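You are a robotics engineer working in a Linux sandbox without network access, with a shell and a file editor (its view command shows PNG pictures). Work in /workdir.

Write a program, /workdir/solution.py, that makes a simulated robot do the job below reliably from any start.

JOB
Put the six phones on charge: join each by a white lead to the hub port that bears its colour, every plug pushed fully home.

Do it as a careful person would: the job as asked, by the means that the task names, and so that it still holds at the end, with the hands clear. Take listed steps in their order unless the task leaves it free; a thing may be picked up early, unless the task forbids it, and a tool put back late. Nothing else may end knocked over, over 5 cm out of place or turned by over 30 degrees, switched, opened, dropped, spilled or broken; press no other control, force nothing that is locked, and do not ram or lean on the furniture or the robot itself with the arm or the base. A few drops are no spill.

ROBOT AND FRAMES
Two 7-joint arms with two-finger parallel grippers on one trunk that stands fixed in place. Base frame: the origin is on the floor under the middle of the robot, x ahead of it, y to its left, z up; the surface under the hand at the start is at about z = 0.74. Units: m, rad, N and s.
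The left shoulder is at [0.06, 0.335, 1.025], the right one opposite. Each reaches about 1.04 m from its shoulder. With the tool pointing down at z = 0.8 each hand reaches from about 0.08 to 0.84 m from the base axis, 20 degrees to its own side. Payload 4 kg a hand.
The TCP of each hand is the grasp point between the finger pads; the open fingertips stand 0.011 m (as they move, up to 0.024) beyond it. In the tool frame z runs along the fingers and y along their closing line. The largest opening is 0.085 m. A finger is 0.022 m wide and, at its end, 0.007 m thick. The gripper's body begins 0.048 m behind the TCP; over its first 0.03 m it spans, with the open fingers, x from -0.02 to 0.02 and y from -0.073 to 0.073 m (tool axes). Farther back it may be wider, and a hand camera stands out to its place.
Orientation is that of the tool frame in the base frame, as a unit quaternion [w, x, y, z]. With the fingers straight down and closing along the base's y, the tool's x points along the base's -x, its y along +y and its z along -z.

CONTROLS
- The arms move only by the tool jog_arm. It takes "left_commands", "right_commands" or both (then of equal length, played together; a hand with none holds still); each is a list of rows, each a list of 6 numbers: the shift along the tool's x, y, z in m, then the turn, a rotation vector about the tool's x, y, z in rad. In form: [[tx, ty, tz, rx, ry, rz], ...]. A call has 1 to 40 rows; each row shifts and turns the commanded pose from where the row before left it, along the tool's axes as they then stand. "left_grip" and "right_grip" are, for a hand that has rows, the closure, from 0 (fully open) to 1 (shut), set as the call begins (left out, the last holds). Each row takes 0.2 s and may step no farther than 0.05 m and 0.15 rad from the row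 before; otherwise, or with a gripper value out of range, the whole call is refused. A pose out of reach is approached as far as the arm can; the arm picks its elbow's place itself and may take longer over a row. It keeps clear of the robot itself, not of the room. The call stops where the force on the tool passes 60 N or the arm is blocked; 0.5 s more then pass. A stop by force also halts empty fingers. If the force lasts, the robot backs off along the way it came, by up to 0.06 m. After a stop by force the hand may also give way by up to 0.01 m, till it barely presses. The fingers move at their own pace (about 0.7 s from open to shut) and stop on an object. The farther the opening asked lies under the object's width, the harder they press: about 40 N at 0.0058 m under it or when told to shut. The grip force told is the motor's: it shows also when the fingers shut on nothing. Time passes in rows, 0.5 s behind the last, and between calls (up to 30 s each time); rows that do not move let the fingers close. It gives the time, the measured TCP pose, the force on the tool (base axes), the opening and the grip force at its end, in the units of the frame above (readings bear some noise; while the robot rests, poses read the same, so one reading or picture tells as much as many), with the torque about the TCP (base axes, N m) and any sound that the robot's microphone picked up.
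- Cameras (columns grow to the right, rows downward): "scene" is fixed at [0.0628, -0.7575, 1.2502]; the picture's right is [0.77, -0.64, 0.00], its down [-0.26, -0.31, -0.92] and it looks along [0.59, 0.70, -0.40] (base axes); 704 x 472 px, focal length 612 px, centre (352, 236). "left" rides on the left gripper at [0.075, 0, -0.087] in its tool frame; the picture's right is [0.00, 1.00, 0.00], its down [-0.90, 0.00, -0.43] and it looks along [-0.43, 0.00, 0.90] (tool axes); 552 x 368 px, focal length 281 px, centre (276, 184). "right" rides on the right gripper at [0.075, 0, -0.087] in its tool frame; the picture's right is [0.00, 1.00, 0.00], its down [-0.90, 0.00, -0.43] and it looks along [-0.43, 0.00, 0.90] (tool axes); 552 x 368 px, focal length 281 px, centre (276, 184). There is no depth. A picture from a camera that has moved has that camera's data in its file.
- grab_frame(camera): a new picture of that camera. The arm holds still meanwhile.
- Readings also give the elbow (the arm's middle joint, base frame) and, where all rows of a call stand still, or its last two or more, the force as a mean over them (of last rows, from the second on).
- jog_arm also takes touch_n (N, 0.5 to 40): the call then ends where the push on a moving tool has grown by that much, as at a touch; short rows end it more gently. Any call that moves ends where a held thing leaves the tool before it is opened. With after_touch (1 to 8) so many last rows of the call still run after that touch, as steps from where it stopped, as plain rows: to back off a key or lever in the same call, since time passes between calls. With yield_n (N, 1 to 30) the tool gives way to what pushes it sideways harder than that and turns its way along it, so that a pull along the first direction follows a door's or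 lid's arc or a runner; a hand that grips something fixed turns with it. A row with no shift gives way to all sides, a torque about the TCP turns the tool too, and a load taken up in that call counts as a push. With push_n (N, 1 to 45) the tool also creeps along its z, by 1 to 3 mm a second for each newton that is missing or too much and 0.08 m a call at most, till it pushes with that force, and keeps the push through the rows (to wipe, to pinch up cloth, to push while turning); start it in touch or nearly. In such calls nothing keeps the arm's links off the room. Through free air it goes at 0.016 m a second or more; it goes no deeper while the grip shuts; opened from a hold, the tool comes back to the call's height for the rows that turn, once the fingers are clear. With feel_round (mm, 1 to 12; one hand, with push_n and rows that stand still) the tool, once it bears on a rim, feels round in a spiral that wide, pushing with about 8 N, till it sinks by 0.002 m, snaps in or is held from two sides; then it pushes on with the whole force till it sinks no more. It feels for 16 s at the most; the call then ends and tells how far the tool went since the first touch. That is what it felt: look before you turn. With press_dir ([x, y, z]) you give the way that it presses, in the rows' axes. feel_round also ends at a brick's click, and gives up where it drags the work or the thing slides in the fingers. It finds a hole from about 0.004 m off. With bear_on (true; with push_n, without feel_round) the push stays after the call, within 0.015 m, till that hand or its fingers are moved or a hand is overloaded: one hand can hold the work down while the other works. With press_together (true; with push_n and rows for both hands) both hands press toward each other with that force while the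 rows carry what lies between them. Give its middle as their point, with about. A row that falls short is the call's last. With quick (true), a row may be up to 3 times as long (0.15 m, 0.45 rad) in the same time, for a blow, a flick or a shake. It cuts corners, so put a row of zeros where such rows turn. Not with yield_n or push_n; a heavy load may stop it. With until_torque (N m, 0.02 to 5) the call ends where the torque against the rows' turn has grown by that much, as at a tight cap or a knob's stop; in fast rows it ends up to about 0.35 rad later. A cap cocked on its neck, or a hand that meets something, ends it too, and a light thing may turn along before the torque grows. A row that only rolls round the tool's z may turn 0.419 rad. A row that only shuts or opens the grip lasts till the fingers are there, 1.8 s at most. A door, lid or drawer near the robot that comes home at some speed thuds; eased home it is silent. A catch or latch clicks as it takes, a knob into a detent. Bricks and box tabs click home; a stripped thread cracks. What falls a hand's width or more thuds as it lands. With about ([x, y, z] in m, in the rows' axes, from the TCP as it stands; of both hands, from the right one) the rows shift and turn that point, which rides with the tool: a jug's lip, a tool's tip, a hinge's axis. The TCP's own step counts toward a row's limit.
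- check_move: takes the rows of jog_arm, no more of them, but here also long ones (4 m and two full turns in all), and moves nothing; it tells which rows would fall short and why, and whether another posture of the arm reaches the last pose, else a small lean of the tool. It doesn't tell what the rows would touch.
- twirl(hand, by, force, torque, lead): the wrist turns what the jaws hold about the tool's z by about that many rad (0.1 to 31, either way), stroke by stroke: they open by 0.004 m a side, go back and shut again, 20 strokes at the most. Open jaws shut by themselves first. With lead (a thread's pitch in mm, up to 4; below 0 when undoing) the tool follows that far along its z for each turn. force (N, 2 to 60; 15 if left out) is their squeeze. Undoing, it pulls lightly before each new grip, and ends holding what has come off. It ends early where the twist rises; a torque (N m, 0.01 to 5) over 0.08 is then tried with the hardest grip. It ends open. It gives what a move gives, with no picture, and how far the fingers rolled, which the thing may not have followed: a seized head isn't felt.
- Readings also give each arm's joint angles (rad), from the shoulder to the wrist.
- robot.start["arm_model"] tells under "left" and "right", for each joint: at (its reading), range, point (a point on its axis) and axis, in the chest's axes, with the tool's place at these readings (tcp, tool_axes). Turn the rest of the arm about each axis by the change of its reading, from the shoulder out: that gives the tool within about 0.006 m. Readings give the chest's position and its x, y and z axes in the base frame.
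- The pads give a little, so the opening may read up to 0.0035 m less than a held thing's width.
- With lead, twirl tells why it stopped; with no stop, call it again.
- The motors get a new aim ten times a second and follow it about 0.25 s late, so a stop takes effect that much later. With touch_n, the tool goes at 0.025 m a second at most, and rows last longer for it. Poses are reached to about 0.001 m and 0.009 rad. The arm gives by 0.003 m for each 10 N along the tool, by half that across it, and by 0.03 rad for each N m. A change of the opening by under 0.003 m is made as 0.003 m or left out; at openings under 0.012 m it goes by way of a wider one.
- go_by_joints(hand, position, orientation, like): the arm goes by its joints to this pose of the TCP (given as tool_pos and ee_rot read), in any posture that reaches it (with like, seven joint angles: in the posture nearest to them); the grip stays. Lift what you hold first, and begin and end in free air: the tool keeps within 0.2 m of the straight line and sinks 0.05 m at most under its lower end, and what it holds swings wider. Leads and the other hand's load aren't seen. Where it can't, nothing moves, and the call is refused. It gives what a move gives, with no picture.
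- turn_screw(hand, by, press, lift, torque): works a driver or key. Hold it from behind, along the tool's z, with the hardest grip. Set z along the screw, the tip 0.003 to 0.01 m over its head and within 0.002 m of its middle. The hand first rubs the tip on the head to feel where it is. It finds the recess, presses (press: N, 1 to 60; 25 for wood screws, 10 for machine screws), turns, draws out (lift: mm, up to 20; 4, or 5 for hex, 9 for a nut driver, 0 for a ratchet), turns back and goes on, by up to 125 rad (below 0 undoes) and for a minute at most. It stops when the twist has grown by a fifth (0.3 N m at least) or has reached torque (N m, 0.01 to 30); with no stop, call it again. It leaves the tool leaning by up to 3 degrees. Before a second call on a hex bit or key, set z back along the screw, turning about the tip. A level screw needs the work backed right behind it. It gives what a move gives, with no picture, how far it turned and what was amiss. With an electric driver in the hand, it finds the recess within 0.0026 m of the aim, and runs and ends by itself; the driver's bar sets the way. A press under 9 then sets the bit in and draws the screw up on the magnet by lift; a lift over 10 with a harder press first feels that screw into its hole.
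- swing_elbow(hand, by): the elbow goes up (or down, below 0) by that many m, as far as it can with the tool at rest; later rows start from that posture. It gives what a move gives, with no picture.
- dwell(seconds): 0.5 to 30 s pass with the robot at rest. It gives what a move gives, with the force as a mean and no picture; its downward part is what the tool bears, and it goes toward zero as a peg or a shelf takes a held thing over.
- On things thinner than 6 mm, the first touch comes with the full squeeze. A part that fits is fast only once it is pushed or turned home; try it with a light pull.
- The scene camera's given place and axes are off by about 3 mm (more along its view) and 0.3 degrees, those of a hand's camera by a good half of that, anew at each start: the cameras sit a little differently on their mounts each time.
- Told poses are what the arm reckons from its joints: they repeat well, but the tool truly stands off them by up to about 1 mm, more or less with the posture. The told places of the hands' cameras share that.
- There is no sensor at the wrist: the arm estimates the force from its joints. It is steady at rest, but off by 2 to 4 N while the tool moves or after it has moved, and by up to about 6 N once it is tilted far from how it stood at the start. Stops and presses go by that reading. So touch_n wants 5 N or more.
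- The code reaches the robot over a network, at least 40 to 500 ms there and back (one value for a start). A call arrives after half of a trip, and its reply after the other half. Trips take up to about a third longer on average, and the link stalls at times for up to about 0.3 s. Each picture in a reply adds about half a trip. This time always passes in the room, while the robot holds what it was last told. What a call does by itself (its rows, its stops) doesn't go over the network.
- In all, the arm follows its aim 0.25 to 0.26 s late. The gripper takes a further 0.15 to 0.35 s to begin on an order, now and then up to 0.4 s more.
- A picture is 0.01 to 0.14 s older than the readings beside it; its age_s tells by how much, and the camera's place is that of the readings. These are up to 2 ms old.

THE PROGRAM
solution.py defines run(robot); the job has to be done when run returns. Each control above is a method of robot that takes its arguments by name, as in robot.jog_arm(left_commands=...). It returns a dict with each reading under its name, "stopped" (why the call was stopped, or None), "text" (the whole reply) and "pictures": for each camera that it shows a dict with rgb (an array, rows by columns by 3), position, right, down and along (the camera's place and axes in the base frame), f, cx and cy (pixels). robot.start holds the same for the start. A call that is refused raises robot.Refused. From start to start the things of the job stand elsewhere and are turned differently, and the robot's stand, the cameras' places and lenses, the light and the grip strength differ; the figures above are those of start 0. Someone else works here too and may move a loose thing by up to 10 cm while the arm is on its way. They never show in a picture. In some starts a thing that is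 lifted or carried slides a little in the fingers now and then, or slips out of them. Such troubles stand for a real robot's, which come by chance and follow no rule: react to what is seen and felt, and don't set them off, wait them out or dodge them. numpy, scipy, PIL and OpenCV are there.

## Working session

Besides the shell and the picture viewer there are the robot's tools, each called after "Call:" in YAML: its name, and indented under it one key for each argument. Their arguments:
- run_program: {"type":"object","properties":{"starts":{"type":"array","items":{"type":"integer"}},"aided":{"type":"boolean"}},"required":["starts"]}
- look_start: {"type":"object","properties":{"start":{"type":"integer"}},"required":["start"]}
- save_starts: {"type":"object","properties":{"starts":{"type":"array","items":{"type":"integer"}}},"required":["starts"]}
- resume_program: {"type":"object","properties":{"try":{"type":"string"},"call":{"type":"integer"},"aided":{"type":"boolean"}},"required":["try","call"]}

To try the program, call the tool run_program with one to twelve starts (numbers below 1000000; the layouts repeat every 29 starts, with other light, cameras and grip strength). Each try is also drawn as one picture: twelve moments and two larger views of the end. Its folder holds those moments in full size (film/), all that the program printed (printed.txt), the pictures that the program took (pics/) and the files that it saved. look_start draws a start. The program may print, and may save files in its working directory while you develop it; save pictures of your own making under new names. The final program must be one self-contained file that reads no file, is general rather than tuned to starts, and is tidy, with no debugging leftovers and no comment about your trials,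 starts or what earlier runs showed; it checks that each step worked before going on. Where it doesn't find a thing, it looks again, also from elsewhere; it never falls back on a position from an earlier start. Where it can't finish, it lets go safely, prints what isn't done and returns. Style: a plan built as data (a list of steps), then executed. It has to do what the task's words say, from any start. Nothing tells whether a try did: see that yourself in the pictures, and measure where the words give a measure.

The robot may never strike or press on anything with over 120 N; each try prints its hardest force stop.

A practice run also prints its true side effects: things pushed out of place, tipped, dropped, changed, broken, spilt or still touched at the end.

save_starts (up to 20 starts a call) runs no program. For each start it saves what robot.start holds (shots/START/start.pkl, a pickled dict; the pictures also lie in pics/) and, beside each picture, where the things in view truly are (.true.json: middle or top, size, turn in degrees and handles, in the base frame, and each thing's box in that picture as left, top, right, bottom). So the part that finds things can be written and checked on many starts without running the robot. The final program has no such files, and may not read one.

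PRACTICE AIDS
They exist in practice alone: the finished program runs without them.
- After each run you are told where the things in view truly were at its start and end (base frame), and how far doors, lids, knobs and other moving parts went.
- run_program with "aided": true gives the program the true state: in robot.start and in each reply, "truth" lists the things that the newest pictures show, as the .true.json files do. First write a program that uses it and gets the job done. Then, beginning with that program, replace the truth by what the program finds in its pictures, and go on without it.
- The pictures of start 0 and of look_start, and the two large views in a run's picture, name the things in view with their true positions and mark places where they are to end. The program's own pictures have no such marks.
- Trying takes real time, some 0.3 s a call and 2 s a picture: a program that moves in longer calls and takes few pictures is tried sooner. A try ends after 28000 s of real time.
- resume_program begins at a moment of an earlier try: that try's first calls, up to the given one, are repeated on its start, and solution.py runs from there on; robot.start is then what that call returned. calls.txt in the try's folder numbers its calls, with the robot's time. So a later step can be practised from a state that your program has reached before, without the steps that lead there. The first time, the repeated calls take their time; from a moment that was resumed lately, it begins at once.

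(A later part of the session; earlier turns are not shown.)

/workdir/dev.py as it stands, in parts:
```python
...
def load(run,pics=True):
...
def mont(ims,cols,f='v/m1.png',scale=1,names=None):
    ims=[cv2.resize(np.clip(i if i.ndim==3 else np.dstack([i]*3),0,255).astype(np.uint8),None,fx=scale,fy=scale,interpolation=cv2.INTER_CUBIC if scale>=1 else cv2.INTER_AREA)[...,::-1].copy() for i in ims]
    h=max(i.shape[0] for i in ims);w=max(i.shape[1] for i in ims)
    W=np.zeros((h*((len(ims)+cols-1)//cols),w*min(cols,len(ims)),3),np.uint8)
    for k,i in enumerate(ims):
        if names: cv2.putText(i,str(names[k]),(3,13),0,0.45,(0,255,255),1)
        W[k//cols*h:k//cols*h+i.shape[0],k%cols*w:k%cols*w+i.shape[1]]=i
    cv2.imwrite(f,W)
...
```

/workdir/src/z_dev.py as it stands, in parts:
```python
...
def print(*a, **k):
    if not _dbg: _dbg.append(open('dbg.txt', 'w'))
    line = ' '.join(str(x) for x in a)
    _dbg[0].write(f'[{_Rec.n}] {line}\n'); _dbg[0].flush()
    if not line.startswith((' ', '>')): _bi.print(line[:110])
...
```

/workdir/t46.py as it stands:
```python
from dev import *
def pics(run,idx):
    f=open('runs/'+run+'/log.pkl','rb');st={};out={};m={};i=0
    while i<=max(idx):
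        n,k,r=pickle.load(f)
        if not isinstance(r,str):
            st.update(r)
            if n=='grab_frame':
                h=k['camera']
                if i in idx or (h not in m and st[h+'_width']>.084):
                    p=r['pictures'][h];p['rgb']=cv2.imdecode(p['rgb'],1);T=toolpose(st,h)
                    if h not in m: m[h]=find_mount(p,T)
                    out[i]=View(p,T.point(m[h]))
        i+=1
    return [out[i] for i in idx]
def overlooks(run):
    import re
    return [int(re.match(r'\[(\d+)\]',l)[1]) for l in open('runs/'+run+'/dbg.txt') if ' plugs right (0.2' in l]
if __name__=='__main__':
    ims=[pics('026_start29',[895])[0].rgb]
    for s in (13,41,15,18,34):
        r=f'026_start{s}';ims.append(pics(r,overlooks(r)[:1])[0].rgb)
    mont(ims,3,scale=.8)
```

```bash
cd /workdir && export OMP_NUM_THREADS=1 OPENBLAS_NUM_THREADS=1 && cat o2.txt; grep "plugs\|pinch\|drag\|pick a\|thud" runs/033_start117/dbg.txt | cut -c1-230; python3 - <<'EOF'
from t46 import *
import re
r='033_start117';L=load('runs/'+r,False)
g=[i for i in range(895,1030) if L[i][0]=='grab_frame' and L[i][1]['camera']=='left'];print(g)
V=pics(r,g);mont([v.rgb for v in V][:16],4,scale=.7,names=[str(i) for i in g])
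EOF
```

```text
033_start120 [0.2714 0.0806 0.7996] [(0.41, 39, None), (0.41, 39, None), (0.41, 8, 3)] 25
029_start25 [ 0.271  -0.0395  0.7973] [(0.41, 39, None), (0.41, 39, None), (0.41, 39, None), (0.41, 6, 3)] 70
[9] > port 1: pick a lead up 18.9
[13]   plugs left (0.2, 0.26) l[0.234 0.361] -43 0.97 0.00 c0.29; s[0.248 0.31 ] -19 0.96 0.00 c2.99; l[0.18  0.358] -26 0.95 0.17 c0.81; s[0.114 0.189] 17 0.95 0.00 c5.44; l[0.1   0.228] 17 0.95 0.00 c0.85; s[0.168 0.318] -24 0.9
[20]    pinch left large 0 0.4
[46] > port 1: hold both plugs tip first 100.5
[157] > port 2: pick a lead up 302.2
[161]   plugs left (0.2, 0.26) l[0.1   0.229] 17 0.95 0.00 c0.84; s[0.114 0.189] 17 0.94 0.00 c5.44; l[0.196 0.288] -26 0.92 0.07 c0.78; s[0.179 0.307] 2 0.81 0.45 c4.36;
[170]    pinch left large 0 3.5
[172] port 2: pick a lead up: the fingers could not get round the plug
[172] > port 2: pick a lead up 339.0
[176]   plugs left (0.2, 0.26) l[0.099 0.229] 17 0.96 0.00 c0.84; l[0.193 0.288] -28 0.95 0.09 c2.04; s[0.113 0.189] 17 0.94 0.00 c5.44; s[0.175 0.306] 4 0.78 0.42 c8.76;
[183]    pinch left large 0 0.3
[211] > port 2: hold both plugs tip first 403.2
[325] > port 3: pick a lead up 598.7
[332]   plugs left (0.2, 0.26) l[0.194 0.288] -26 0.94 0.10 c2.07; s[0.176 0.307] 2 0.79 0.42 c8.76; s[0.099 0.129] -172 0.73 1.22 c13.84;
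[340]    drag left large [ 0.04 -0.03  0.  ] 4.4
[343] > port 3: pick a lead up 652.8
[347]   plugs left (0.2, 0.26) l[0.196 0.288] -24 0.97 0.12 c3.34; s[0.182 0.31 ] 2 0.95 0.68 c5.04; s[0.099 0.129] -174 0.73 1.20 c13.80;
[351]   plugs left (0.3, 0.1) l[0.195 0.289] -24 0.94 0.16 c3.44; s[0.181 0.311] 4 0.86 0.61 c4.83;
[355]   plugs left (0, 0.24)
[362]    pinch left large 0 5.4
[364] port 3: pick a lead up: the fingers could not get round the plug
[364] > port 3: pick a lead up 688.2
[368]   plugs left (0.2, 0.26) l[0.195 0.288] -26 0.96 0.12 c4.55; s[0.181 0.31 ] 2 0.95 0.71 c5.12; s[0.098 0.128] -172 0.73 1.27 c14.00;
[372]   plugs left (0.3, 0.1) l[0.194 0.289] -26 0.94 0.21 c4.80; s[0.181 0.311] 4 0.87 0.64 c4.91;
[376]   plugs right (0.2, 0.26) l[ 0.162 -0.22 ] -4 0.98 0.45 c4.82; l[ 0.079 -0.359] 11 0.96 0.10 c3.09; l[ 0.21  -0.247] -7 0.95 0.10 c3.54; s[ 0.157 -0.258] -6 0.95 0.38 c1.85; s[ 0.208 -0.291] -9 0.94 0.09 c0.84; s[ 0.089 -0.4
[383]    pinch right small 0 0.2
[410] > port 3: hold both plugs tip first 776.6
[504] > port 4: pick a lead up 935.8
[510]   plugs right (0.2, 0.26) l[ 0.162 -0.22 ] -6 0.96 0.38 c4.61; s[ 0.209 -0.291] -9 0.96 0.07 c0.77; l[ 0.21  -0.246] -6 0.96 0.12 c3.60; s[ 0.157 -0.257] -4 0.94 0.41 c1.92;
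[519]    pinch right small 0 1.1
[533]    heard thud go_by_joints 996.8
[549] > port 4: hold both plugs tip first 1028.7
[656] > port 5: pick a lead up 1201.6
[662]   plugs right (0.2, 0.26) l[ 0.079 -0.23 ] -41 0.93 0.48 c4.75; s[ 0.092 -0.209] -13 0.92 0.41 c2.53;
[666]   plugs right (0.3, 0.1) s[ 0.077 -0.23 ] -43 0.88 0.39 c1.98; s[ 0.091 -0.21 ] -17 0.87 0.42 c2.52;
[670] port 5: pick a lead up: the plug is not where it was
[670] > port 5: pick a lead up 1231.2
[674]   plugs right (0.2, 0.26) s[ 0.092 -0.209] -13 0.94 0.46 c2.67; l[ 0.078 -0.229] -41 0.93 0.50 c6.02;
[678]   plugs right (0.3, 0.1) s[ 0.076 -0.23 ] -45 0.88 0.37 c3.13; s[ 0.091 -0.21 ] -17 0.85 0.39 c2.42;
[682]   plugs right (0, 0.24) l[ 0.08 -0.23] -41 0.96 0.67 c6.52; s[ 0.093 -0.21 ] -15 0.96 0.66 c3.24; l[-0.215 -0.21 ] 88 0.72 1.05 c13.00; s[-0.212  0.007] 131 0.71 1.22 c13.08;
[689]    pinch right small 0 9.1
[691] port 5: pick a lead up: the fingers could not get round the plug
[691] > port 5: pick a lead up 1262.6
[695]   plugs right (0.2, 0.26) s[ 0.092 -0.209] -13 0.93 0.36 c3.59; l[ 0.078 -0.229] -41 0.93 0.46 c5.89;
[699]   plugs right (0.3, 0.1) s[ 0.091 -0.21 ] -15 0.89 0.32 c3.43; s[ 0.076 -0.231] -45 0.86 0.32 c2.96;
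[703]   plugs right (0, 0.24) l[ 0.079 -0.23 ] -41 0.98 0.53 c6.09; s[ 0.093 -0.21 ] -13 0.96 0.49 c3.95; s[-0.212  0.005] 131 0.72 1.19 c13.01; l[-0.215 -0.209] 88 0.70 0.97 c12.78;
[707] port 5: pick a lead up: the plug is not where it was
[707] > port 5: pick a lead up 1290.8
[711]   plugs right (0.2, 0.26) l[ 0.078 -0.23 ] -43 0.94 0.44 c7.02; s[ 0.092 -0.209] -13 0.92 0.36 c3.59;
[715]   plugs right (0.3, 0.1) s[ 0.091 -0.21 ] -17 0.87 0.32 c3.41; s[ 0.076 -0.23 ] -45 0.87 0.28 c4.05;
[719]   plugs right (0, 0.24) l[ 0.08 -0.23] -41 0.96 0.57 c7.41; s[ 0.093 -0.209] -13 0.95 0.53 c4.08; s[-0.211  0.004] 131 0.71 1.24 c13.14; l[-0.215 -0.207] 88 0.68 1.12 c13.23;
[725]    drag right small [ 0.07 -0.04  0.  ] 1.2
[728] > port 5: pick a lead up 1336.5
[732]   plugs left (0.2, 0.26) l[0.195 0.288] -26 0.97 0.13 c4.58; s[0.182 0.31 ] 2 0.94 0.70 c5.08; s[0.102 0.13 ] -174 0.74 1.12 c13.55;
[738]   plugs left (0.3, 0.1) l[0.194 0.289] -26 0.94 0.20 c4.77; s[0.181 0.311] 4 0.86 0.64 c4.90;
[742]   plugs left (0, 0.24)
[746]   plugs right (0.2, 0.26) s[ 0.146 -0.238] -17 0.94 0.11 c1.11; l[ 0.124 -0.261] -56 0.94 0.11 c3.51;
[753]    pinch right small 0 0.7
[781] > port 5: hold both plugs tip first 1444.4
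[891] > port 6: pick a lead up 1661.6
[897]   plugs right (0.2, 0.26)
[901]   plugs right (0.3, 0.1)
[905]   plugs right (0, 0.24) s[-0.211  0.004] 133 0.70 1.24 c13.14;
[909]   plugs left (0.2, 0.26) l[0.196 0.288] -26 0.97 0.13 c4.56; s[0.182 0.31 ] 2 0.94 0.69 c5.06; s[0.101 0.13 ] -174 0.74 1.11 c13.52;
[913]   plugs left (0.3, 0.1) l[0.194 0.29 ] -24 0.94 0.16 c4.67; s[0.181 0.311] 4 0.85 0.63 c4.87;
[917]   plugs left (0, 0.24)
[923]    drag left large [0.04 0.02 0.  ] 0.7
[926] > port 6: pick a lead up 1734.7
[930]   plugs left (0.2, 0.26) l[0.213 0.296] -21 0.95 0.17 c1.06; s[0.199 0.315] 2 0.89 0.63 c4.86; s[0.1  0.13] -174 0.75 1.15 c13.62;
[937]    pinch left large 0 6.8
[939] port 6: pick a lead up: the fingers could not get round the plug
[939] > port 6: pick a lead up 1757.0
[943]   plugs left (0.2, 0.26) l[0.213 0.296] -21 0.94 0.15 c2.20; s[0.199 0.315] 2 0.86 0.63 c4.87; s[0.1  0.13] -174 0.74 1.15 c13.65;
[949]    drag left large [0.05 0.   0.  ] 0.8
[952] > port 6: pick a lead up 1785.4
[956]   plugs left (0.2, 0.26) l[0.255 0.295] -17 0.93 0.16 c1.04; s[0.24  0.312] 6 0.86 0.67 c4.98; s[0.1  0.13] -172 0.74 1.11 c13.51;
[963]    pinch left large 0 7.3
[965] port 6: pick a lead up: the fingers could not get round the plug
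[965] > port 6: pick a lead up 1807.6
[969]   plugs left (0.2, 0.26) l[0.255 0.295] -17 0.93 0.18 c2.28; s[0.24  0.312] 6 0.86 0.67 c4.99; s[0.098 0.13 ] -172 0.72 1.14 c13.60;
[975]    drag left large [0.05 0.   0.  ] 0.8
[978] > port 6: pick a lead up 1836.7
[982]   plugs left (0.2, 0.26) l[0.291 0.294] -15 0.96 0.11 c0.91; s[0.273 0.311] 9 0.84 0.64 c4.91; s[0.1  0.13] -174 0.73 1.16 c13.65;
[989]    pinch left large 0 4.1
[991] port 6: pick a lead up: the fingers could not get round the plug
[991] > port 6: pick a lead up 1859.6
[995]   plugs left (0.2, 0.26) l[0.291 0.294] -15 0.95 0.12 c2.12; s[0.273 0.312] 9 0.84 0.63 c4.86; s[0.099 0.13 ] -172 0.74 1.11 c13.52;
[1001]    drag left large [ 0.03 -0.04  0.  ] 0.9
[1004] > port 6: pick a lead up 1886.8
[1008]   plugs left (0.2, 0.26) s[0.293 0.293] 13 0.96 0.02 c5.57; l[0.31  0.258] -26 0.96 0.03 c0.83; s[0.1  0.13] -174 0.75 1.15 c13.64;
[1015]    pinch left large 15 0.3
[1041] > port 6: hold both plugs tip first 1961.1
[909, 913, 917, 921, 930, 934, 943, 947, 956, 960, 969, 973, 982, 986, 995, 999, 1008, 1012]
```

View /workdir/v/m1.png

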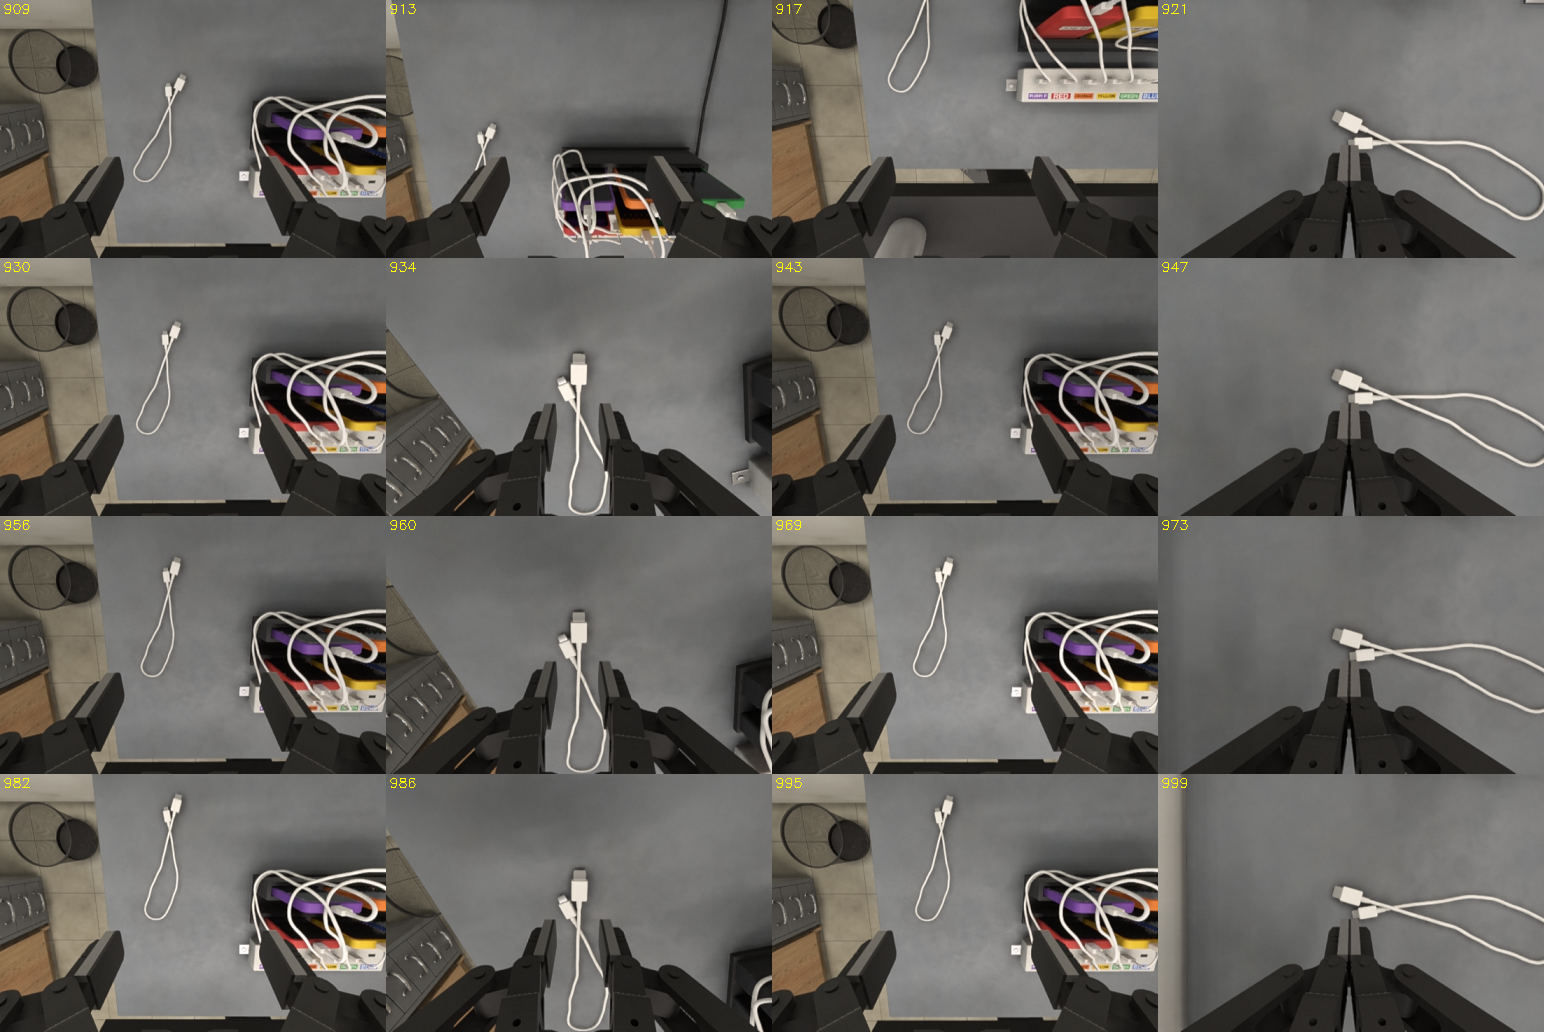

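```bash
cd /workdir && sed -n '/def pinch(self/,/def ways_out/p' src/g_job.py; cat o2.txt; pgrep -af t70
```

```text
    def pinch(self, hand, plug, tilt, leeway):
        """Take a lying plug, unless something stops the fingertips more than leeway above the table."""
        gape = plug.kind.body[1] + 0.012
        hand.open_to(gape)
        pinch = self.pinch_pose(plug.pos, plug.heading, tilt)
        self.come_down(hand, pinch)
        plug = self.look_closer(hand, plug)
        pinch = self.pinch_pose(plug.pos, plug.heading, tilt)
        hand.jog(pinch.backed(0.03))
        hand.jog(pinch.shifted(9 * MM * Z))
        hand.nudge(-0.016 * Z, step=1.5 * MM, touch_n=7)
        standoff = hand.pose.pos[2] - pinch.pos[2]
        print('   pinch', hand.name, plug.kind.name, tilt, round(standoff * 1e3, 1))  # DEV
        hand.nudge(1.5 * MM * Z)
        lying = Pose(plug.pos + plug.kind.body[2] / 2 * along(plug.heading), underhand(plug.heading, 90))
        if standoff < leeway and not hand.grip(lying, plug.kind):
            print('   width', hand.opening)  # DEV
            hand.release(gape)
        hand.jog(hand.pose.backed(0.08))
        if not hand.plug:
            raise Setback("the fingers could not get round the plug")

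    def ways_out(self, hand, plug):
033_start120 [0.2714 0.0806 0.7996] [(0.41, 39, None), (0.41, 39, None), (0.41, 8, 3)] 25
029_start25 [ 0.271  -0.0395  0.7973] [(0.41, 39, None), (0.41, 39, None), (0.41, 39, None), (0.41, 6, 3)] 70
12455 timeout 500 python3 t70.py
```

```bash
cd /workdir && cat o2.txt | tail -20; ps aux | grep python | head; wc -l src/*.py; grep -n "MOST_ATTEMPTS" src/*.py; grep -n "def ways_out" src/*.py
```

```text
033_start120 [0.2714 0.0806 0.7996] [(0.41, 39, None), (0.41, 39, None), (0.41, 8, 3)] 25
029_start25 [ 0.271  -0.0395  0.7973] [(0.41, 39, None), (0.41, 39, None), (0.41, 39, None), (0.41, 6, 3)] 70
033_start123 laid out [(0.41, 39, None), (0.41, 39, None), (0.41, 39, None), (0.41, 39, None)] 258 [True, True]
agent    12526  0.0  0.0   4320  2680 ?        S    21:26   0:00 grep python
   107 src/a_base.py
   259 src/b_arm.py
   149 src/c_view.py
   156 src/d_site.py
   310 src/e_plugs.py
   241 src/f_hand.py
   819 src/g_job.py
    88 src/h_plan.py
    78 src/z_dev.py
  2207 total
src/h_plan.py:3:MOST_ATTEMPTS = 10
src/h_plan.py:58:        if step is None or step.attempts == MOST_ATTEMPTS:
src/g_job.py:313:    def ways_out(self, hand, plug):
```

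```bash
cd /workdir && cat src/h_plan.py && sed -n 1,420p src/g_job.py
```

```text
# ---------------------------------------------------------------- the plan

MOST_ATTEMPTS = 10


@dataclass
class Step:
    name: str
    done: object    # tells whether the step's aim holds
    do: object
    attempts: int = 0
    failures: int = 0   # in a row


def steps_for(job, number):
    """The steps that join one port to the phone of its colour."""
    left, right = job.rig.hands

    def plugged():
        return job.links[number].plugged

    def both_in():
        return plugged() == {SMALL, LARGE}

    def ready_for_hub():
        return plugged() == {SMALL} and job.well_held(left)

    steps = [
        ("turn to it", lambda: both_in() or job.link is job.links[number], lambda: job.turn_to(job.links[number])),
        ("take back a lead that is left half done", lambda: len(plugged()) != 1 or ready_for_hub(), job.unplug),
        ("pick a lead up", lambda: plugged() or left.plug or right.plug, job.pick_up),
        ("lay it out if it is held amiss", lambda: plugged() or not job.held_amiss(), job.lay_out),
        ("take its other plug", lambda: plugged() or (left.plug and right.plug), job.hand_over),
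        ("hold both plugs tip first", lambda: plugged() or all(map(job.well_held, job.rig.hands)), job.grip_anew),
        ("plug it into the phone", plugged, job.plug_phone),
        ("plug it into the hub", both_in, job.plug_hub),
    ]
    return [Step(f"port {number + 1}: {name}", done, do) for name, done, do in steps]


def make_plan(job):
    hands = job.rig.hands
    return [
        Step("find the hub and the phones", lambda: job.links, job.survey),
        Step("free the cord after a slip", lambda: not any(hand.slipped for hand in hands), job.free_cord),
        Step("see which plug was heard to come out",
             lambda: job.pops_checked == job.pops_heard() or any(hand.plug for hand in hands),
             job.look_for_empty_sockets),
        *(step for number in range(len(PORT_ROW)) for step in steps_for(job, number)),
        Step("draw the hands back", job.hands_clear, job.draw_back),
    ]


def execute(job, plan):
    """Do the first step whose aim doesn't hold, till all hold. Give the step that could not be done, if any."""
    while True:
        step = next((step for step in plan if not step.done()), None)
        if step is None or step.attempts == MOST_ATTEMPTS:
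            return step
        job.attempt = step.attempts
        step.attempts += 1
        print('>', step.name, job.rig.reading['t']); _snap(job)  # DEV
        try:
            if step.failures:
                job.rig.wait(0.5)
            step.do()
        except Setback as setback:
            print(f"{step.name}: {setback}")
            step.failures += 1
            job.muddled = step.failures % 4 == 0
        else:
            step.failures = 0
            for hand in job.rig.hands:
                hand.arm.refused.clear()


def run(robot):
    job = Job(robot)
    job = _resumed(job)  # DEV
    failed = execute(job, make_plan(job))
    if failed is None:
        print("All six phones are on charge.")
        print(job.rig.reading['t'])  # DEV
        return
    if job.links:
        job.let_go()
    missing = [link.colour for link in job.links if len(link.plugged) < 2] if job.links else HUES
    print(f"Not done: {failed.name}. Phones that are not on charge: {', '.join(missing) or 'none'}.")
# ---------------------------------------------------------------- the job

LEAN = 35               # of the fingers from the axis of a plug that is held for plugging in
MOST_LEAN = 42
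SLANT = 25              # of a lead from upright while it is pulled taut
DOWNWARD = underhand(0, 0)
PAD_CORNER = vec(PAD_HALF, 0, FINGER_END)
FRONT = -0.1            # the free strip in front of the hub
HANG_HEIGHT = 0.06      # of a hanging plug while it is taken
CARRY_HEIGHT = 0.19     # of a hanging plug while it is carried
CROSS_HEIGHT = 0.34     # of both plugs while a lead is carried over the phones
APPROACH = vec(0.02, 0, 0.085), vec(0, 0, 0.025)    # where a held plug stops on its way to a socket
HOVER = 6 * MM
PEEKS = ((0, 0, HOVER), (0, -0.025, 0.018), (0, 0, 0.04), (0, -0.04, 0.04), (0, 0.02, 0.045))
MOUTH = 1.25 * MM       # a tip that is deeper than this has entered a socket
DITHER = ((0, 0), (0, 0), (0.8, 0), (-0.8, 0), (0, 0.7), (0, -0.7), (1.6, 0), (-1.6, 0), (0, 1.6), (0, -1.6))
OVERLOOKS = ((0.2, 0.26), (0.3, 0.1), (0, 0.24))
# The room that a seated plug and the start of its cord take up over a socket.
SEATED = {LARGE: ((-0.008, -0.008, 0), (0.008, 0.008, 0.03)), SMALL: ((-0.02, -0.012, 0), (0.02, 0.04, 0.06))}


def held_at(lean):
    """A plug held for plugging in, in the tool frame: the pads' lowest corners lie just behind its front face."""
    return Pose(PAD_CORNER + 4 * MM * turn(Y, lean) @ Z, turn(Y, lean))


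def lean_of(plug):
    """The angle from the fingers to the plug that they hold."""
    return float(np.degrees(np.arctan2(plug.rot[0, 2], plug.rot[2, 2])))


def pitch_of(plug):
    """By how much the tip of a hanging plug is raised toward the plug's x."""
    return float(np.degrees(np.arctan2(plug.rot[2, 0], -plug.rot[2, 2])))


def grip_for(hand, plug, lean=LEAN):
    """The tool's pose for taking a hanging plug, clear of its cord and of the table."""
    pitch = pitch_of(plug)
    lean = min(max(lean, 32 + pitch), hand.most_lean)
    return plug * held_at(np.clip(lean, 24 + pitch, 65 + pitch)).inverse()


def fingertips_on(place, rot):
    """The pose, with these tool axes, in which the lowest edge of the shut fingers is at a place."""
    return Pose(place - rot @ vec(-np.sign(rot[2, 0]) * PAD_HALF, 0, FINGER_END), rot)


def picked_off_table(hand):
    return lean_of(hand.plug) > 50


def hanging_from(hand, rot, place):
    """The pose, with these tool axes, from which a hand lets the free plug of its lead hang at a place."""
    out = -rot @ hand.plug.rot[:, 2]
    bend = np.arccos(np.clip(-out[2], -1, 1))
    aside = 0.036 * np.sin(bend / 2) + 0.031 * np.sin(bend)
    drop = LEAD_LENGTH + 0.022 - 0.036 * (1 - np.cos(bend / 2)) - 0.031 * (1 - np.cos(bend))
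    return Pose(place - rot @ hand.plug.pos - aside * unit(out * vec(1, 1, 0) + 1e-9) + drop * Z, rot)


class Job:
    def __init__(self, robot):
        self.rig = Rig(robot)
        self.hub = self.table = None
        self.links, self.link = [], None
        self.not_leads = []     # blocks that are passed over in the search for loose plugs
        self.bare = set()       # overlooks from which no plug was seen
        self.tried = []         # places where a hand has reached for a plug
        self.drags = []         # places from which a plug was drawn away, and by what shift
        self.attempt = 0        # how often the present step has been tried before
        self.muddled = False    # whether a step keeps failing with the lead as it is held
        self.pops_checked = 0

    def facing(self, hand):
        """The heading in which a hand points across the table at the other one."""
        return bearing(self.hub.rot[:, 0]) - 90 * hand.side

    def before_robot(self, x, y, z):
        """A place over the table, with x counted from the hub and y from the middle of the robot."""
        return self.table.point([x, self.table.local(np.zeros(3))[1] + y, z])

    def reaches_socket(self, hand, held):
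        """Whether a hand reaches its next socket with a plug held at this pose."""
        mouth = Pose(self.link.holes[hand.kind], self.hub.rot @ DOWNWARD) * held.inverse()
        return len(hand.arm.postures(mouth)[0]) > 0

    def turn_to(self, link):
        self.link = link
        for hand in self.rig.hands:
            leans = (lean for lean in range(MOST_LEAN, 28, -1) if self.reaches_socket(hand, held_at(lean + 2)))
            hand.most_lean = next(leans, 28)

    def held_amiss(self):
        return any(hand.plug and (hand.wrong_end or self.muddled) for hand in self.rig.hands)

    def well_held(self, hand):
        """Whether a hand holds its plug so that it can push it home."""
        if hand.plug is None or hand.doubtful:
            return False
        across, _, behind = hand.plug.local(PAD_CORNER) / MM
        return (-6 < across < 8.5 and -9 < behind < -1.2 and 22 < lean_of(hand.plug) < MOST_LEAN + 2
                and self.reaches_socket(hand, hand.plug))

    # ------------------------------------------------------------ looking round

    def measure_cameras(self):
        for hand in self.rig.hands:
            hand.look()
            for x in (0.35, 0.45, 0.55):
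                if hand.mount is CAMERA:
                    hand.look_down(vec(x, 0.35 * hand.side, 1.27))

    def survey(self):
        left, right = self.rig.hands
        self.measure_cameras()
        right.go(Pose(vec(0.42, -0.36, 1.15), right.pose.rot))
        for eye in ((0.42, 0, 1.27), (0.5, -0.08, 1.22), (0.36, 0.1, 1.22)):
            rough = find_hub(left.look_down(vec(*eye) + 0.01 * self.attempt * Y))
            if rough is None:
                continue
            views = []
            for closer in ((0.03, -0.07, 0.42), (0.03, 0.07, 0.42), (0.06, 0.05, 0.35), (0.06, -0.05, 0.35)):
                views.append(left.look_down(rough.point(closer)))
                hub = len(views) > 1 and measure_hub(views, rough)
                sockets = find_sockets(views, hub) if hub else []
                links = len(sockets) == len(PORT_ROW) and read_colours(views, hub, sockets)
                if links:
                    self.hub, self.table, self.links = hub, hub.shifted(-HUB_HEIGHT * Z), links
                    self.map_obstacles()
                    return
        raise Setback("the hub and the six phones were not found")

    def map_obstacles(self):
        tops = np.array([self.table.local(link.holes[SMALL]) for link in self.links])
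        low, high = tops.min(0), tops.max(0)
        phones = [Block(self.table, (x - 0.007, y - 0.04, 0), (x + 0.007, y + 0.04, z), 0.03) for x, y, z in tops]
        hub = Block(self.table, (-0.04, -0.137, 0), (0.023, 0.137, HUB_HEIGHT), 0.03)
        rack = Block(self.table, (low[0] - 0.025, low[1] - 0.05, 0), (high[0] + 0.035, high[1] + 0.05, 0.07), 0.03)
        seated = [Block(Pose(link.holes[kind], self.hub.rot), *SEATED[kind], 0.02)
                  for link in self.links for kind in link.plugged]
        self.not_leads = [hub, *phones, *seated, Block(self.table, (-0.02, -0.153, 0), (0.005, 0.153, 0.006), 0)]
        self.rig.blocks = [TRUNK, hub, rack, *phones, *seated, Block(self.table, (-1, -1, -0.2), (1, 1, 0), 0.02),
                           Block(self.table, (0.45, -1, 0), (1, 1, 2), 0.03)]
        if seated:
            nearest = min(self.table.local(block.frame.pos)[1] for block in seated)
            corners = (-0.02, nearest - 0.03, 0), (high[0] + 0.07, high[1] + 0.07, high[2] + 0.07)
            self.rig.blocks.append(Block(self.table, *corners, 0.02, -np.inf))

    def pops_heard(self):
        return sum("pop" in sound for sound in self.rig.sounds)

    def look_for_empty_sockets(self):
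        """After a plug was heard to come out, find out which."""
        left, right = self.rig.hands
        self.park(right)
        views = [left.look_down(self.hub.point([x, y, 0.46])) for x, y in ((0.03, -0.07), (0.06, 0), (0.03, 0.07))]
        empty = []
        for link in self.links:
            for kind in link.plugged:
                socket = Pose(link.holes[kind], self.hub.rot), kind, 0.005
                if locate_hole(views, *socket) is not None:
                    empty.append((np.median([match_hole(view, *socket)[1] for view in views]), link, kind))
        for _, link, kind in sorted(empty, key=lambda entry: -entry[0])[:self.pops_heard() - self.pops_checked]:
            link.plugged.remove(kind)
        self.pops_checked = self.pops_heard()
        self.map_obstacles()

    def park(self, hand):
        """Take a hand up and to its own side; where it is hemmed in, it first feels its way out."""
        places = [self.before_robot(x, y * hand.side, z)
                  for y, z in ((0.3, 0.36), (0.38, 0.38), (0.45, 0.42)) for x in (0, 0.1)]
        try:
            hand.go_any([Pose(place, underhand(self.facing(hand), LEAN)) for place in places])
        except NoWay:
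            hand.nudge(vec(0, 0.07 * hand.side, 0.05), step=5 * MM, touch_n=8)
            hand.arm.refused.clear()
            hand.go_any([Pose(place, rot) for rot in (hand.pose.rot, underhand(self.facing(hand), LEAN))
                         for place in places])

    def hands_clear(self):
        return all(abs(hand.pose.pos[1]) > 0.28 and self.table.local(hand.pose.pos)[2] > 0.3 for hand in self.rig.hands)

    def draw_back(self):
        for hand in self.rig.hands:
            self.park(hand)

    def free_cord(self):
        """Open fingers that have lost their plug, since they may have shut on its cord."""
        next(hand for hand in self.rig.hands if hand.slipped).let_hang(0.03)

    def let_go(self):
        """Lay down what the hands still hold, beside the phones or in front of the hub, and draw them back."""
        if any(hand.plug for hand in self.rig.hands) and not self.link.plugged:
            with contextlib.suppress(Setback):
                self.lay_out()
        for hand in sorted((hand for hand in self.rig.hands if hand.plug), key=lambda hand: hand.pose.pos[2]):
            with contextlib.suppress(Setback):
                if not hand.other.plug:
                    self.park(hand.other)
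                    rots = underhand(self.facing(hand), LEAN), overhand(self.facing(hand), 20)
                    hand.go_any([Pose(self.table.point([FRONT, y * hand.side, 0.06]), rot)
                                 for y in (0.1, 0) for rot in rots], stray=0.08)
            with contextlib.suppress(Setback):
                hand.let_hang()
        with contextlib.suppress(Setback):
            self.draw_back()

    # ------------------------------------------------------------ picking a lead up

    def pinch_pose(self, place, heading, tilt):
        """The tool's pose for taking a lying plug by its narrow sides, fingertips on the table."""
        rot = overhand(heading, tilt)
        corner = vec(*place[:2], self.table.pos[2]) - (0.011 - tilt * 0.0002) * along(heading)
        return Pose(corner - rot @ vec(-PAD_HALF, 0, FINGER_END), rot)

    def best_tilt(self, hand, plug):
        """How awkward a lying plug is to take, and with what tilt of the fingers it is least so."""
        planner = hand.planner(alone=True, opening=0.03)
        pinches = {tilt: self.pinch_pose(plug.pos, plug.heading, tilt).shifted(2 * MM * Z) for tilt in (0, 15, 30)}
        return min((planner.effort(pinch, pinch.backed(0.08)) + tilt / 100, tilt) for tilt, pinch in pinches.items())

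    def tries_at(self, plug):
        return sum(norm(plug.pos - place) < 0.015 for place in self.tried)

    def drawbacks(self, hand, plug):
        """What speaks against taking this plug next. Outer leads go first, lest they be swept off the table."""
        outward = hand.side * self.table.local(plug.pos)[1]
        return (0.3 * min(self.best_tilt(hand, plug)[0], 7) + 3 * plug.crowding + 4 * max(0, 0.4 - outward)
                + 3 * (outward < 0) + 4.5 * (plug.score < 0.8) + 2.5 * (plug.kind is not hand.kind)
                + 1.2 * self.tries_at(plug))

    def overlook(self, hand, x, y):
        """Look down on a part of the table on a hand's side; give the plugs there, each with its drawbacks."""
        self.park(hand.other)
        hand.open_to(FULL_OPENING)
        try:
            view = hand.look_down(self.table.point([x, y * hand.side, 0.41]), 12)
        except NoWay:
            return []
        area = self.table.shifted(self.hub.rot @ vec(x - 0.04, (y - 0.03) * hand.side, 0))
        plugs = lying_plugs(view, area, 0.22, 0.27, self.not_leads)
        print('  plugs', hand.name, (x, y), *[f'{p.kind.name[0]}{self.table.local(p.pos)[:2].round(3)} {p.heading:.0f} {p.score:.2f} {p.crowding:.2f} c{self.drawbacks(hand, p):.2f};' for p in plugs])  # DEV
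        return [(self.drawbacks(hand, plug), hand, plug) for plug in plugs]

    def choose_plug(self):
        """Look for a plug on the table, on the left side first; give the hand that is to take it, and the plug."""
        best, bare = (np.inf, None, None), set(self.bare)
        for again, hand in itertools.product((False, True), self.rig.hands):
            for spot in OVERLOOKS:
                if ((hand, spot) in bare) == again and best[0] > 2.3:
                    choices = self.overlook(hand, *spot)
                    best = min([best] + choices, key=lambda choice: choice[0])
                    if all(choice[0] > 4.5 for choice in choices):
                        self.bare.add((hand, spot))
            if best[0] <= 4.5:
                break
        if best[1] is None:
            raise Setback("no loose lead was found")
        return best[1:]

    def come_down(self, hand, pose):
        """Go to a little short of a pose on the table, if need be from straight above."""
        try:
            hand.go(pose.backed(0.08), then=pose)
        except NoWay:
            above = [pose.backed(0.08).shifted(z * Z) for z in (0.14, 0.08, 0.2)]
            hand.go_by_way_of(above, pose.backed(0.08), 0.15, None, pose)

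    def look_closer(self, hand, plug):
        """A lying plug as the hand sees it from just above."""
        near = Pose(vec(*plug.pos[:2], self.table.pos[2]), np.eye(3))
        seen = [other for other in lying_plugs(hand.look(), near, 0.03, 0.03, self.not_leads)
                if other.kind is plug.kind and abs(wrap(other.heading - plug.heading)) < 25]
        if not seen:
            raise Setback("the plug is not where it was")
        return min(seen, key=lambda other: norm(other.pos - plug.pos))

    def pick_up(self):
        """Take a lead by one of its plugs, or draw a plug free that the fingers can't get round."""
        hand, plug = self.choose_plug()
        tries, (effort, tilt) = self.tries_at(plug), self.best_tilt(hand, plug)
        self.tried.append(plug.pos)
        self.park(hand.other)
        if np.isinf(effort) or (tries + (plug.crowding > 0.45)) % 2:
            return self.drag_free(hand, plug)
        self.pinch(hand, plug, tilt, (4.5 if tries else 2.8) * MM)
        self.tried = [place for place in self.tried if norm(place - plug.pos) > 0.1]
        self.muddled = False

    def pinch(self, hand, plug, tilt, leeway):
        """Take a lying plug, unless something stops the fingertips more than leeway above the table."""
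        gape = plug.kind.body[1] + 0.012
        hand.open_to(gape)
        pinch = self.pinch_pose(plug.pos, plug.heading, tilt)
        self.come_down(hand, pinch)
        plug = self.look_closer(hand, plug)
        pinch = self.pinch_pose(plug.pos, plug.heading, tilt)
        hand.jog(pinch.backed(0.03))
        hand.jog(pinch.shifted(9 * MM * Z))
        hand.nudge(-0.016 * Z, step=1.5 * MM, touch_n=7)
        standoff = hand.pose.pos[2] - pinch.pos[2]
        print('   pinch', hand.name, plug.kind.name, tilt, round(standoff * 1e3, 1))  # DEV
        hand.nudge(1.5 * MM * Z)
        lying = Pose(plug.pos + plug.kind.body[2] / 2 * along(plug.heading), underhand(plug.heading, 90))
        if standoff < leeway and not hand.grip(lying, plug.kind):
            print('   width', hand.opening)  # DEV
            hand.release(gape)
        hand.jog(hand.pose.backed(0.08))
        if not hand.plug:
            raise Setback("the fingers could not get round the plug")

    def ways_out(self, hand, plug):
        """Shifts that bring a lying plug to a free place within reach, the best first.

        They lead over nothing black, since the hub's mains cable would stop the plug."""
        sheet = Sheet(Pose(plug.pos, turn(Z, plug.heading)), 0.16, 0.16, 2 * MM)
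        white = plug.view.flatten(sheet, np.clip(whiteness(plug.view, self.not_leads) / 0.3, 0, 1))
        dark = plug.view.flatten(sheet, darkness(plug.view))
        row, column = sheet.middle
        white[row - 14:row + 11, column - 5:column + 6] = 0
        clutter, barrier = sheet.mean(white + dark, (0.05, 0.05)), sheet.mean(dark, (0.004, 0.004))
        crowding = sum(sheet.mean(white + 3 * dark, (0.026, 0.011), (0, side * (plug.kind.body[1] / 2 + 0.0075)))
                       for side in (1, -1))
        in_vain = [unit(way) for place, way in self.drags if norm(plug.pos - place) < 0.015]

        def drawbacks(way):
            x, y, _ = self.table.local(plug.pos + way)
            steps = np.linspace(0, (way @ sheet.frame.rot)[:2] / sheet.step, 61)
            path = tuple(np.round(sheet.middle + steps).astype(int).T)
            if not (FRONT < x < 0.33 and abs(y) < 0.38) or barrier[path].max() > 0.6:
                return np.inf
            effort = self.best_tilt(hand, replace(plug, pos=plug.pos + way))[0]
            return (0.3 * effort + 3 * crowding[path][-1] + 5 * clutter[path][-1] + 5 * clutter[path].mean()
                    + 4 * barrier[path].max() + 8 * abs(norm(way) - 0.05) - 0.2 * unit(way) @ along(plug.heading)
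                    + 3 * sum(unit(way) @ other > 0.6 for other in in_vain))

        ways = [length * along(heading) for length in (0.025, 0.05, 0.08, 0.12) for heading in range(0, 360, 30)]
        costs = [drawbacks(way) for way in ways]
        self.costs = sorted(costs)  # DEV
        return [ways[k] for k in np.argsort(costs) if np.isfinite(costs[k])]

    def drag_free(self, hand, plug):
        """Draw a lying plug to a better place, with the shut fingertips on its top."""
        hand.open_to(0)
        top = vec(*plug.pos[:2], self.table.pos[2] + plug.kind.body[0])
        presses = hand.ranked([fingertips_on(top, overhand(self.facing(hand) + aside * hand.side, lean))
                               for lean in (25, 5, 40, -20) for aside in (0, 30, 60, 90, -30)])
        planner = hand.planner()
        presses = [press for press in presses if np.isfinite(planner.effort(press, press.backed(0.08)))]
        for way, press in itertools.product(self.ways_out(hand, plug)[:16], presses):
            if np.isfinite(planner.effort(press.shifted(way))) and np.isfinite(planner.effort(press.shifted(way / 2))):
                with contextlib.suppress(NoWay):
                    self.come_down(hand, press)
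                    break
        else:
            raise Setback("there is no room to draw the plug free")
        press = press.shifted((self.look_closer(hand, plug).pos - plug.pos) * (1, 1, 0))
        hand.jog(press.shifted(8 * MM * Z))
        hand.nudge(-0.016 * Z, step=1.5 * MM, touch_n=6)
        print('   drag', hand.name, plug.kind.name, way.round(2), round((hand.pose.pos - press.pos)[2] * 1e3, 1))  # DEV
        hand.nudge(-2.5 * MM * Z)
        self.drags.append((plug.pos, way))
        hand.nudge(way, step=4 * MM, touch_n=15)
        hand.jog(hand.pose.backed(0.08))
        self.bare.clear()

    def carry(self, hand, spots, rots):
        """Let the free plug of a hanging lead hover over one of these spots, as high as need be or as it goes."""
        hand.go_first([pose for height in (CARRY_HEIGHT, 0.12, HANG_HEIGHT) for pose in hand.ranked(
            [hanging_from(hand, rot, self.table.point([x, y, height])) for x, y in spots for rot in rots])], stray=0.06)

    def lifting_axes(self, hand):
        """Tool axes with which a hand can hold its plug high over the table."""
        if picked_off_table(hand):
            return [overhand(-hand.side * heading, lean) for lean in (70, 85, 50) for heading in (45, 20, 0)]
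        return [underhand(self.facing(hand) + aside * hand.side, lean)
                for lean in (LEAN, 55, 75) for aside in (0, 30, 60)]

    def lift_lead(self, hand):
        """Raise a held plug till the lead hangs free; off the table, midway between the phones and the table's side."""
        ahead, y, z = self.table.local(hand.pose.pos)
        x = ahead
        if picked_off_table(hand):
            if x > FRONT / 2 or abs(y) > 0.2:
                x, y = np.clip(x, 0.03, 0.15), np.sign(y) * np.clip(abs(y), 0.24, 0.3)
            if z < 0.15:
                rots = [overhand(-hand.side * heading, lean) for lean in (20, 5) for heading in (20, 0, 45)]
                with contextlib.suppress(NoWay):
                    hand.go_first([pose for place in ([x, y, 0.16], [ahead, y, 0.16])
                                   for pose in hand.ranked([Pose(self.table.point(place), rot) for rot in rots])],
                                  stray=0.08)
        self.carry(hand, [(x - back, y) for back in (0, 0.08, -0.08)], self.lifting_axes(hand))

    def lay_out(self):
        """Lay the lead that is held down beside the phones, straight, and let go of it.

        At every other attempt a plug of the other hand's kind is laid in front of the hub, for that hand to take."""
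        self.muddled = False
        if all(hand.plug for hand in self.rig.hands):
            try:
                self.hang_anew()
            except NoWay:
                min(self.rig.hands, key=lambda hand: hand.pose.pos[2]).let_hang()
        hand = next(hand for hand in self.rig.hands if hand.plug)
        self.park(hand.other)
        self.lift_lead(hand)
        heading, sides = bearing(self.hub.rot[:, 0]), (0.3 * hand.side, 0.24 * hand.side)
        hand.go_any([hanging_from(hand, overhand(heading, lean), self.table.point([x, y, 0.02]))
                     for y in sides for x in (-0.04, 0.02) for lean in (70, 50, 85)], stray=0.06)
        midway, ends = [(0.14, y) for y in sides], [(x, y) for y in sides for x in (0.27, 0.2)]
        if hand.wrong_end and self.attempt % 2:
            heading, midway = self.facing(hand), [(FRONT, 0.12 * hand.side)]
            ends = [(FRONT + 0.015, y * hand.side) for y in (-0.07, -0.02)]
        with contextlib.suppress(NoWay):
            hand.go_any([Pose(self.table.point([x, y, 0.27]), overhand(heading, lean))
                         for x, y in midway for lean in (45, 25)], stray=0.06)
        hand.go_any([self.pinch_pose(self.table.point([x, y, 0]), heading, tilt).shifted(0.02 * Z)
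                     for x, y in ends for tilt in (15, 30)], stray=0.06)
        hand.let_hang()
```

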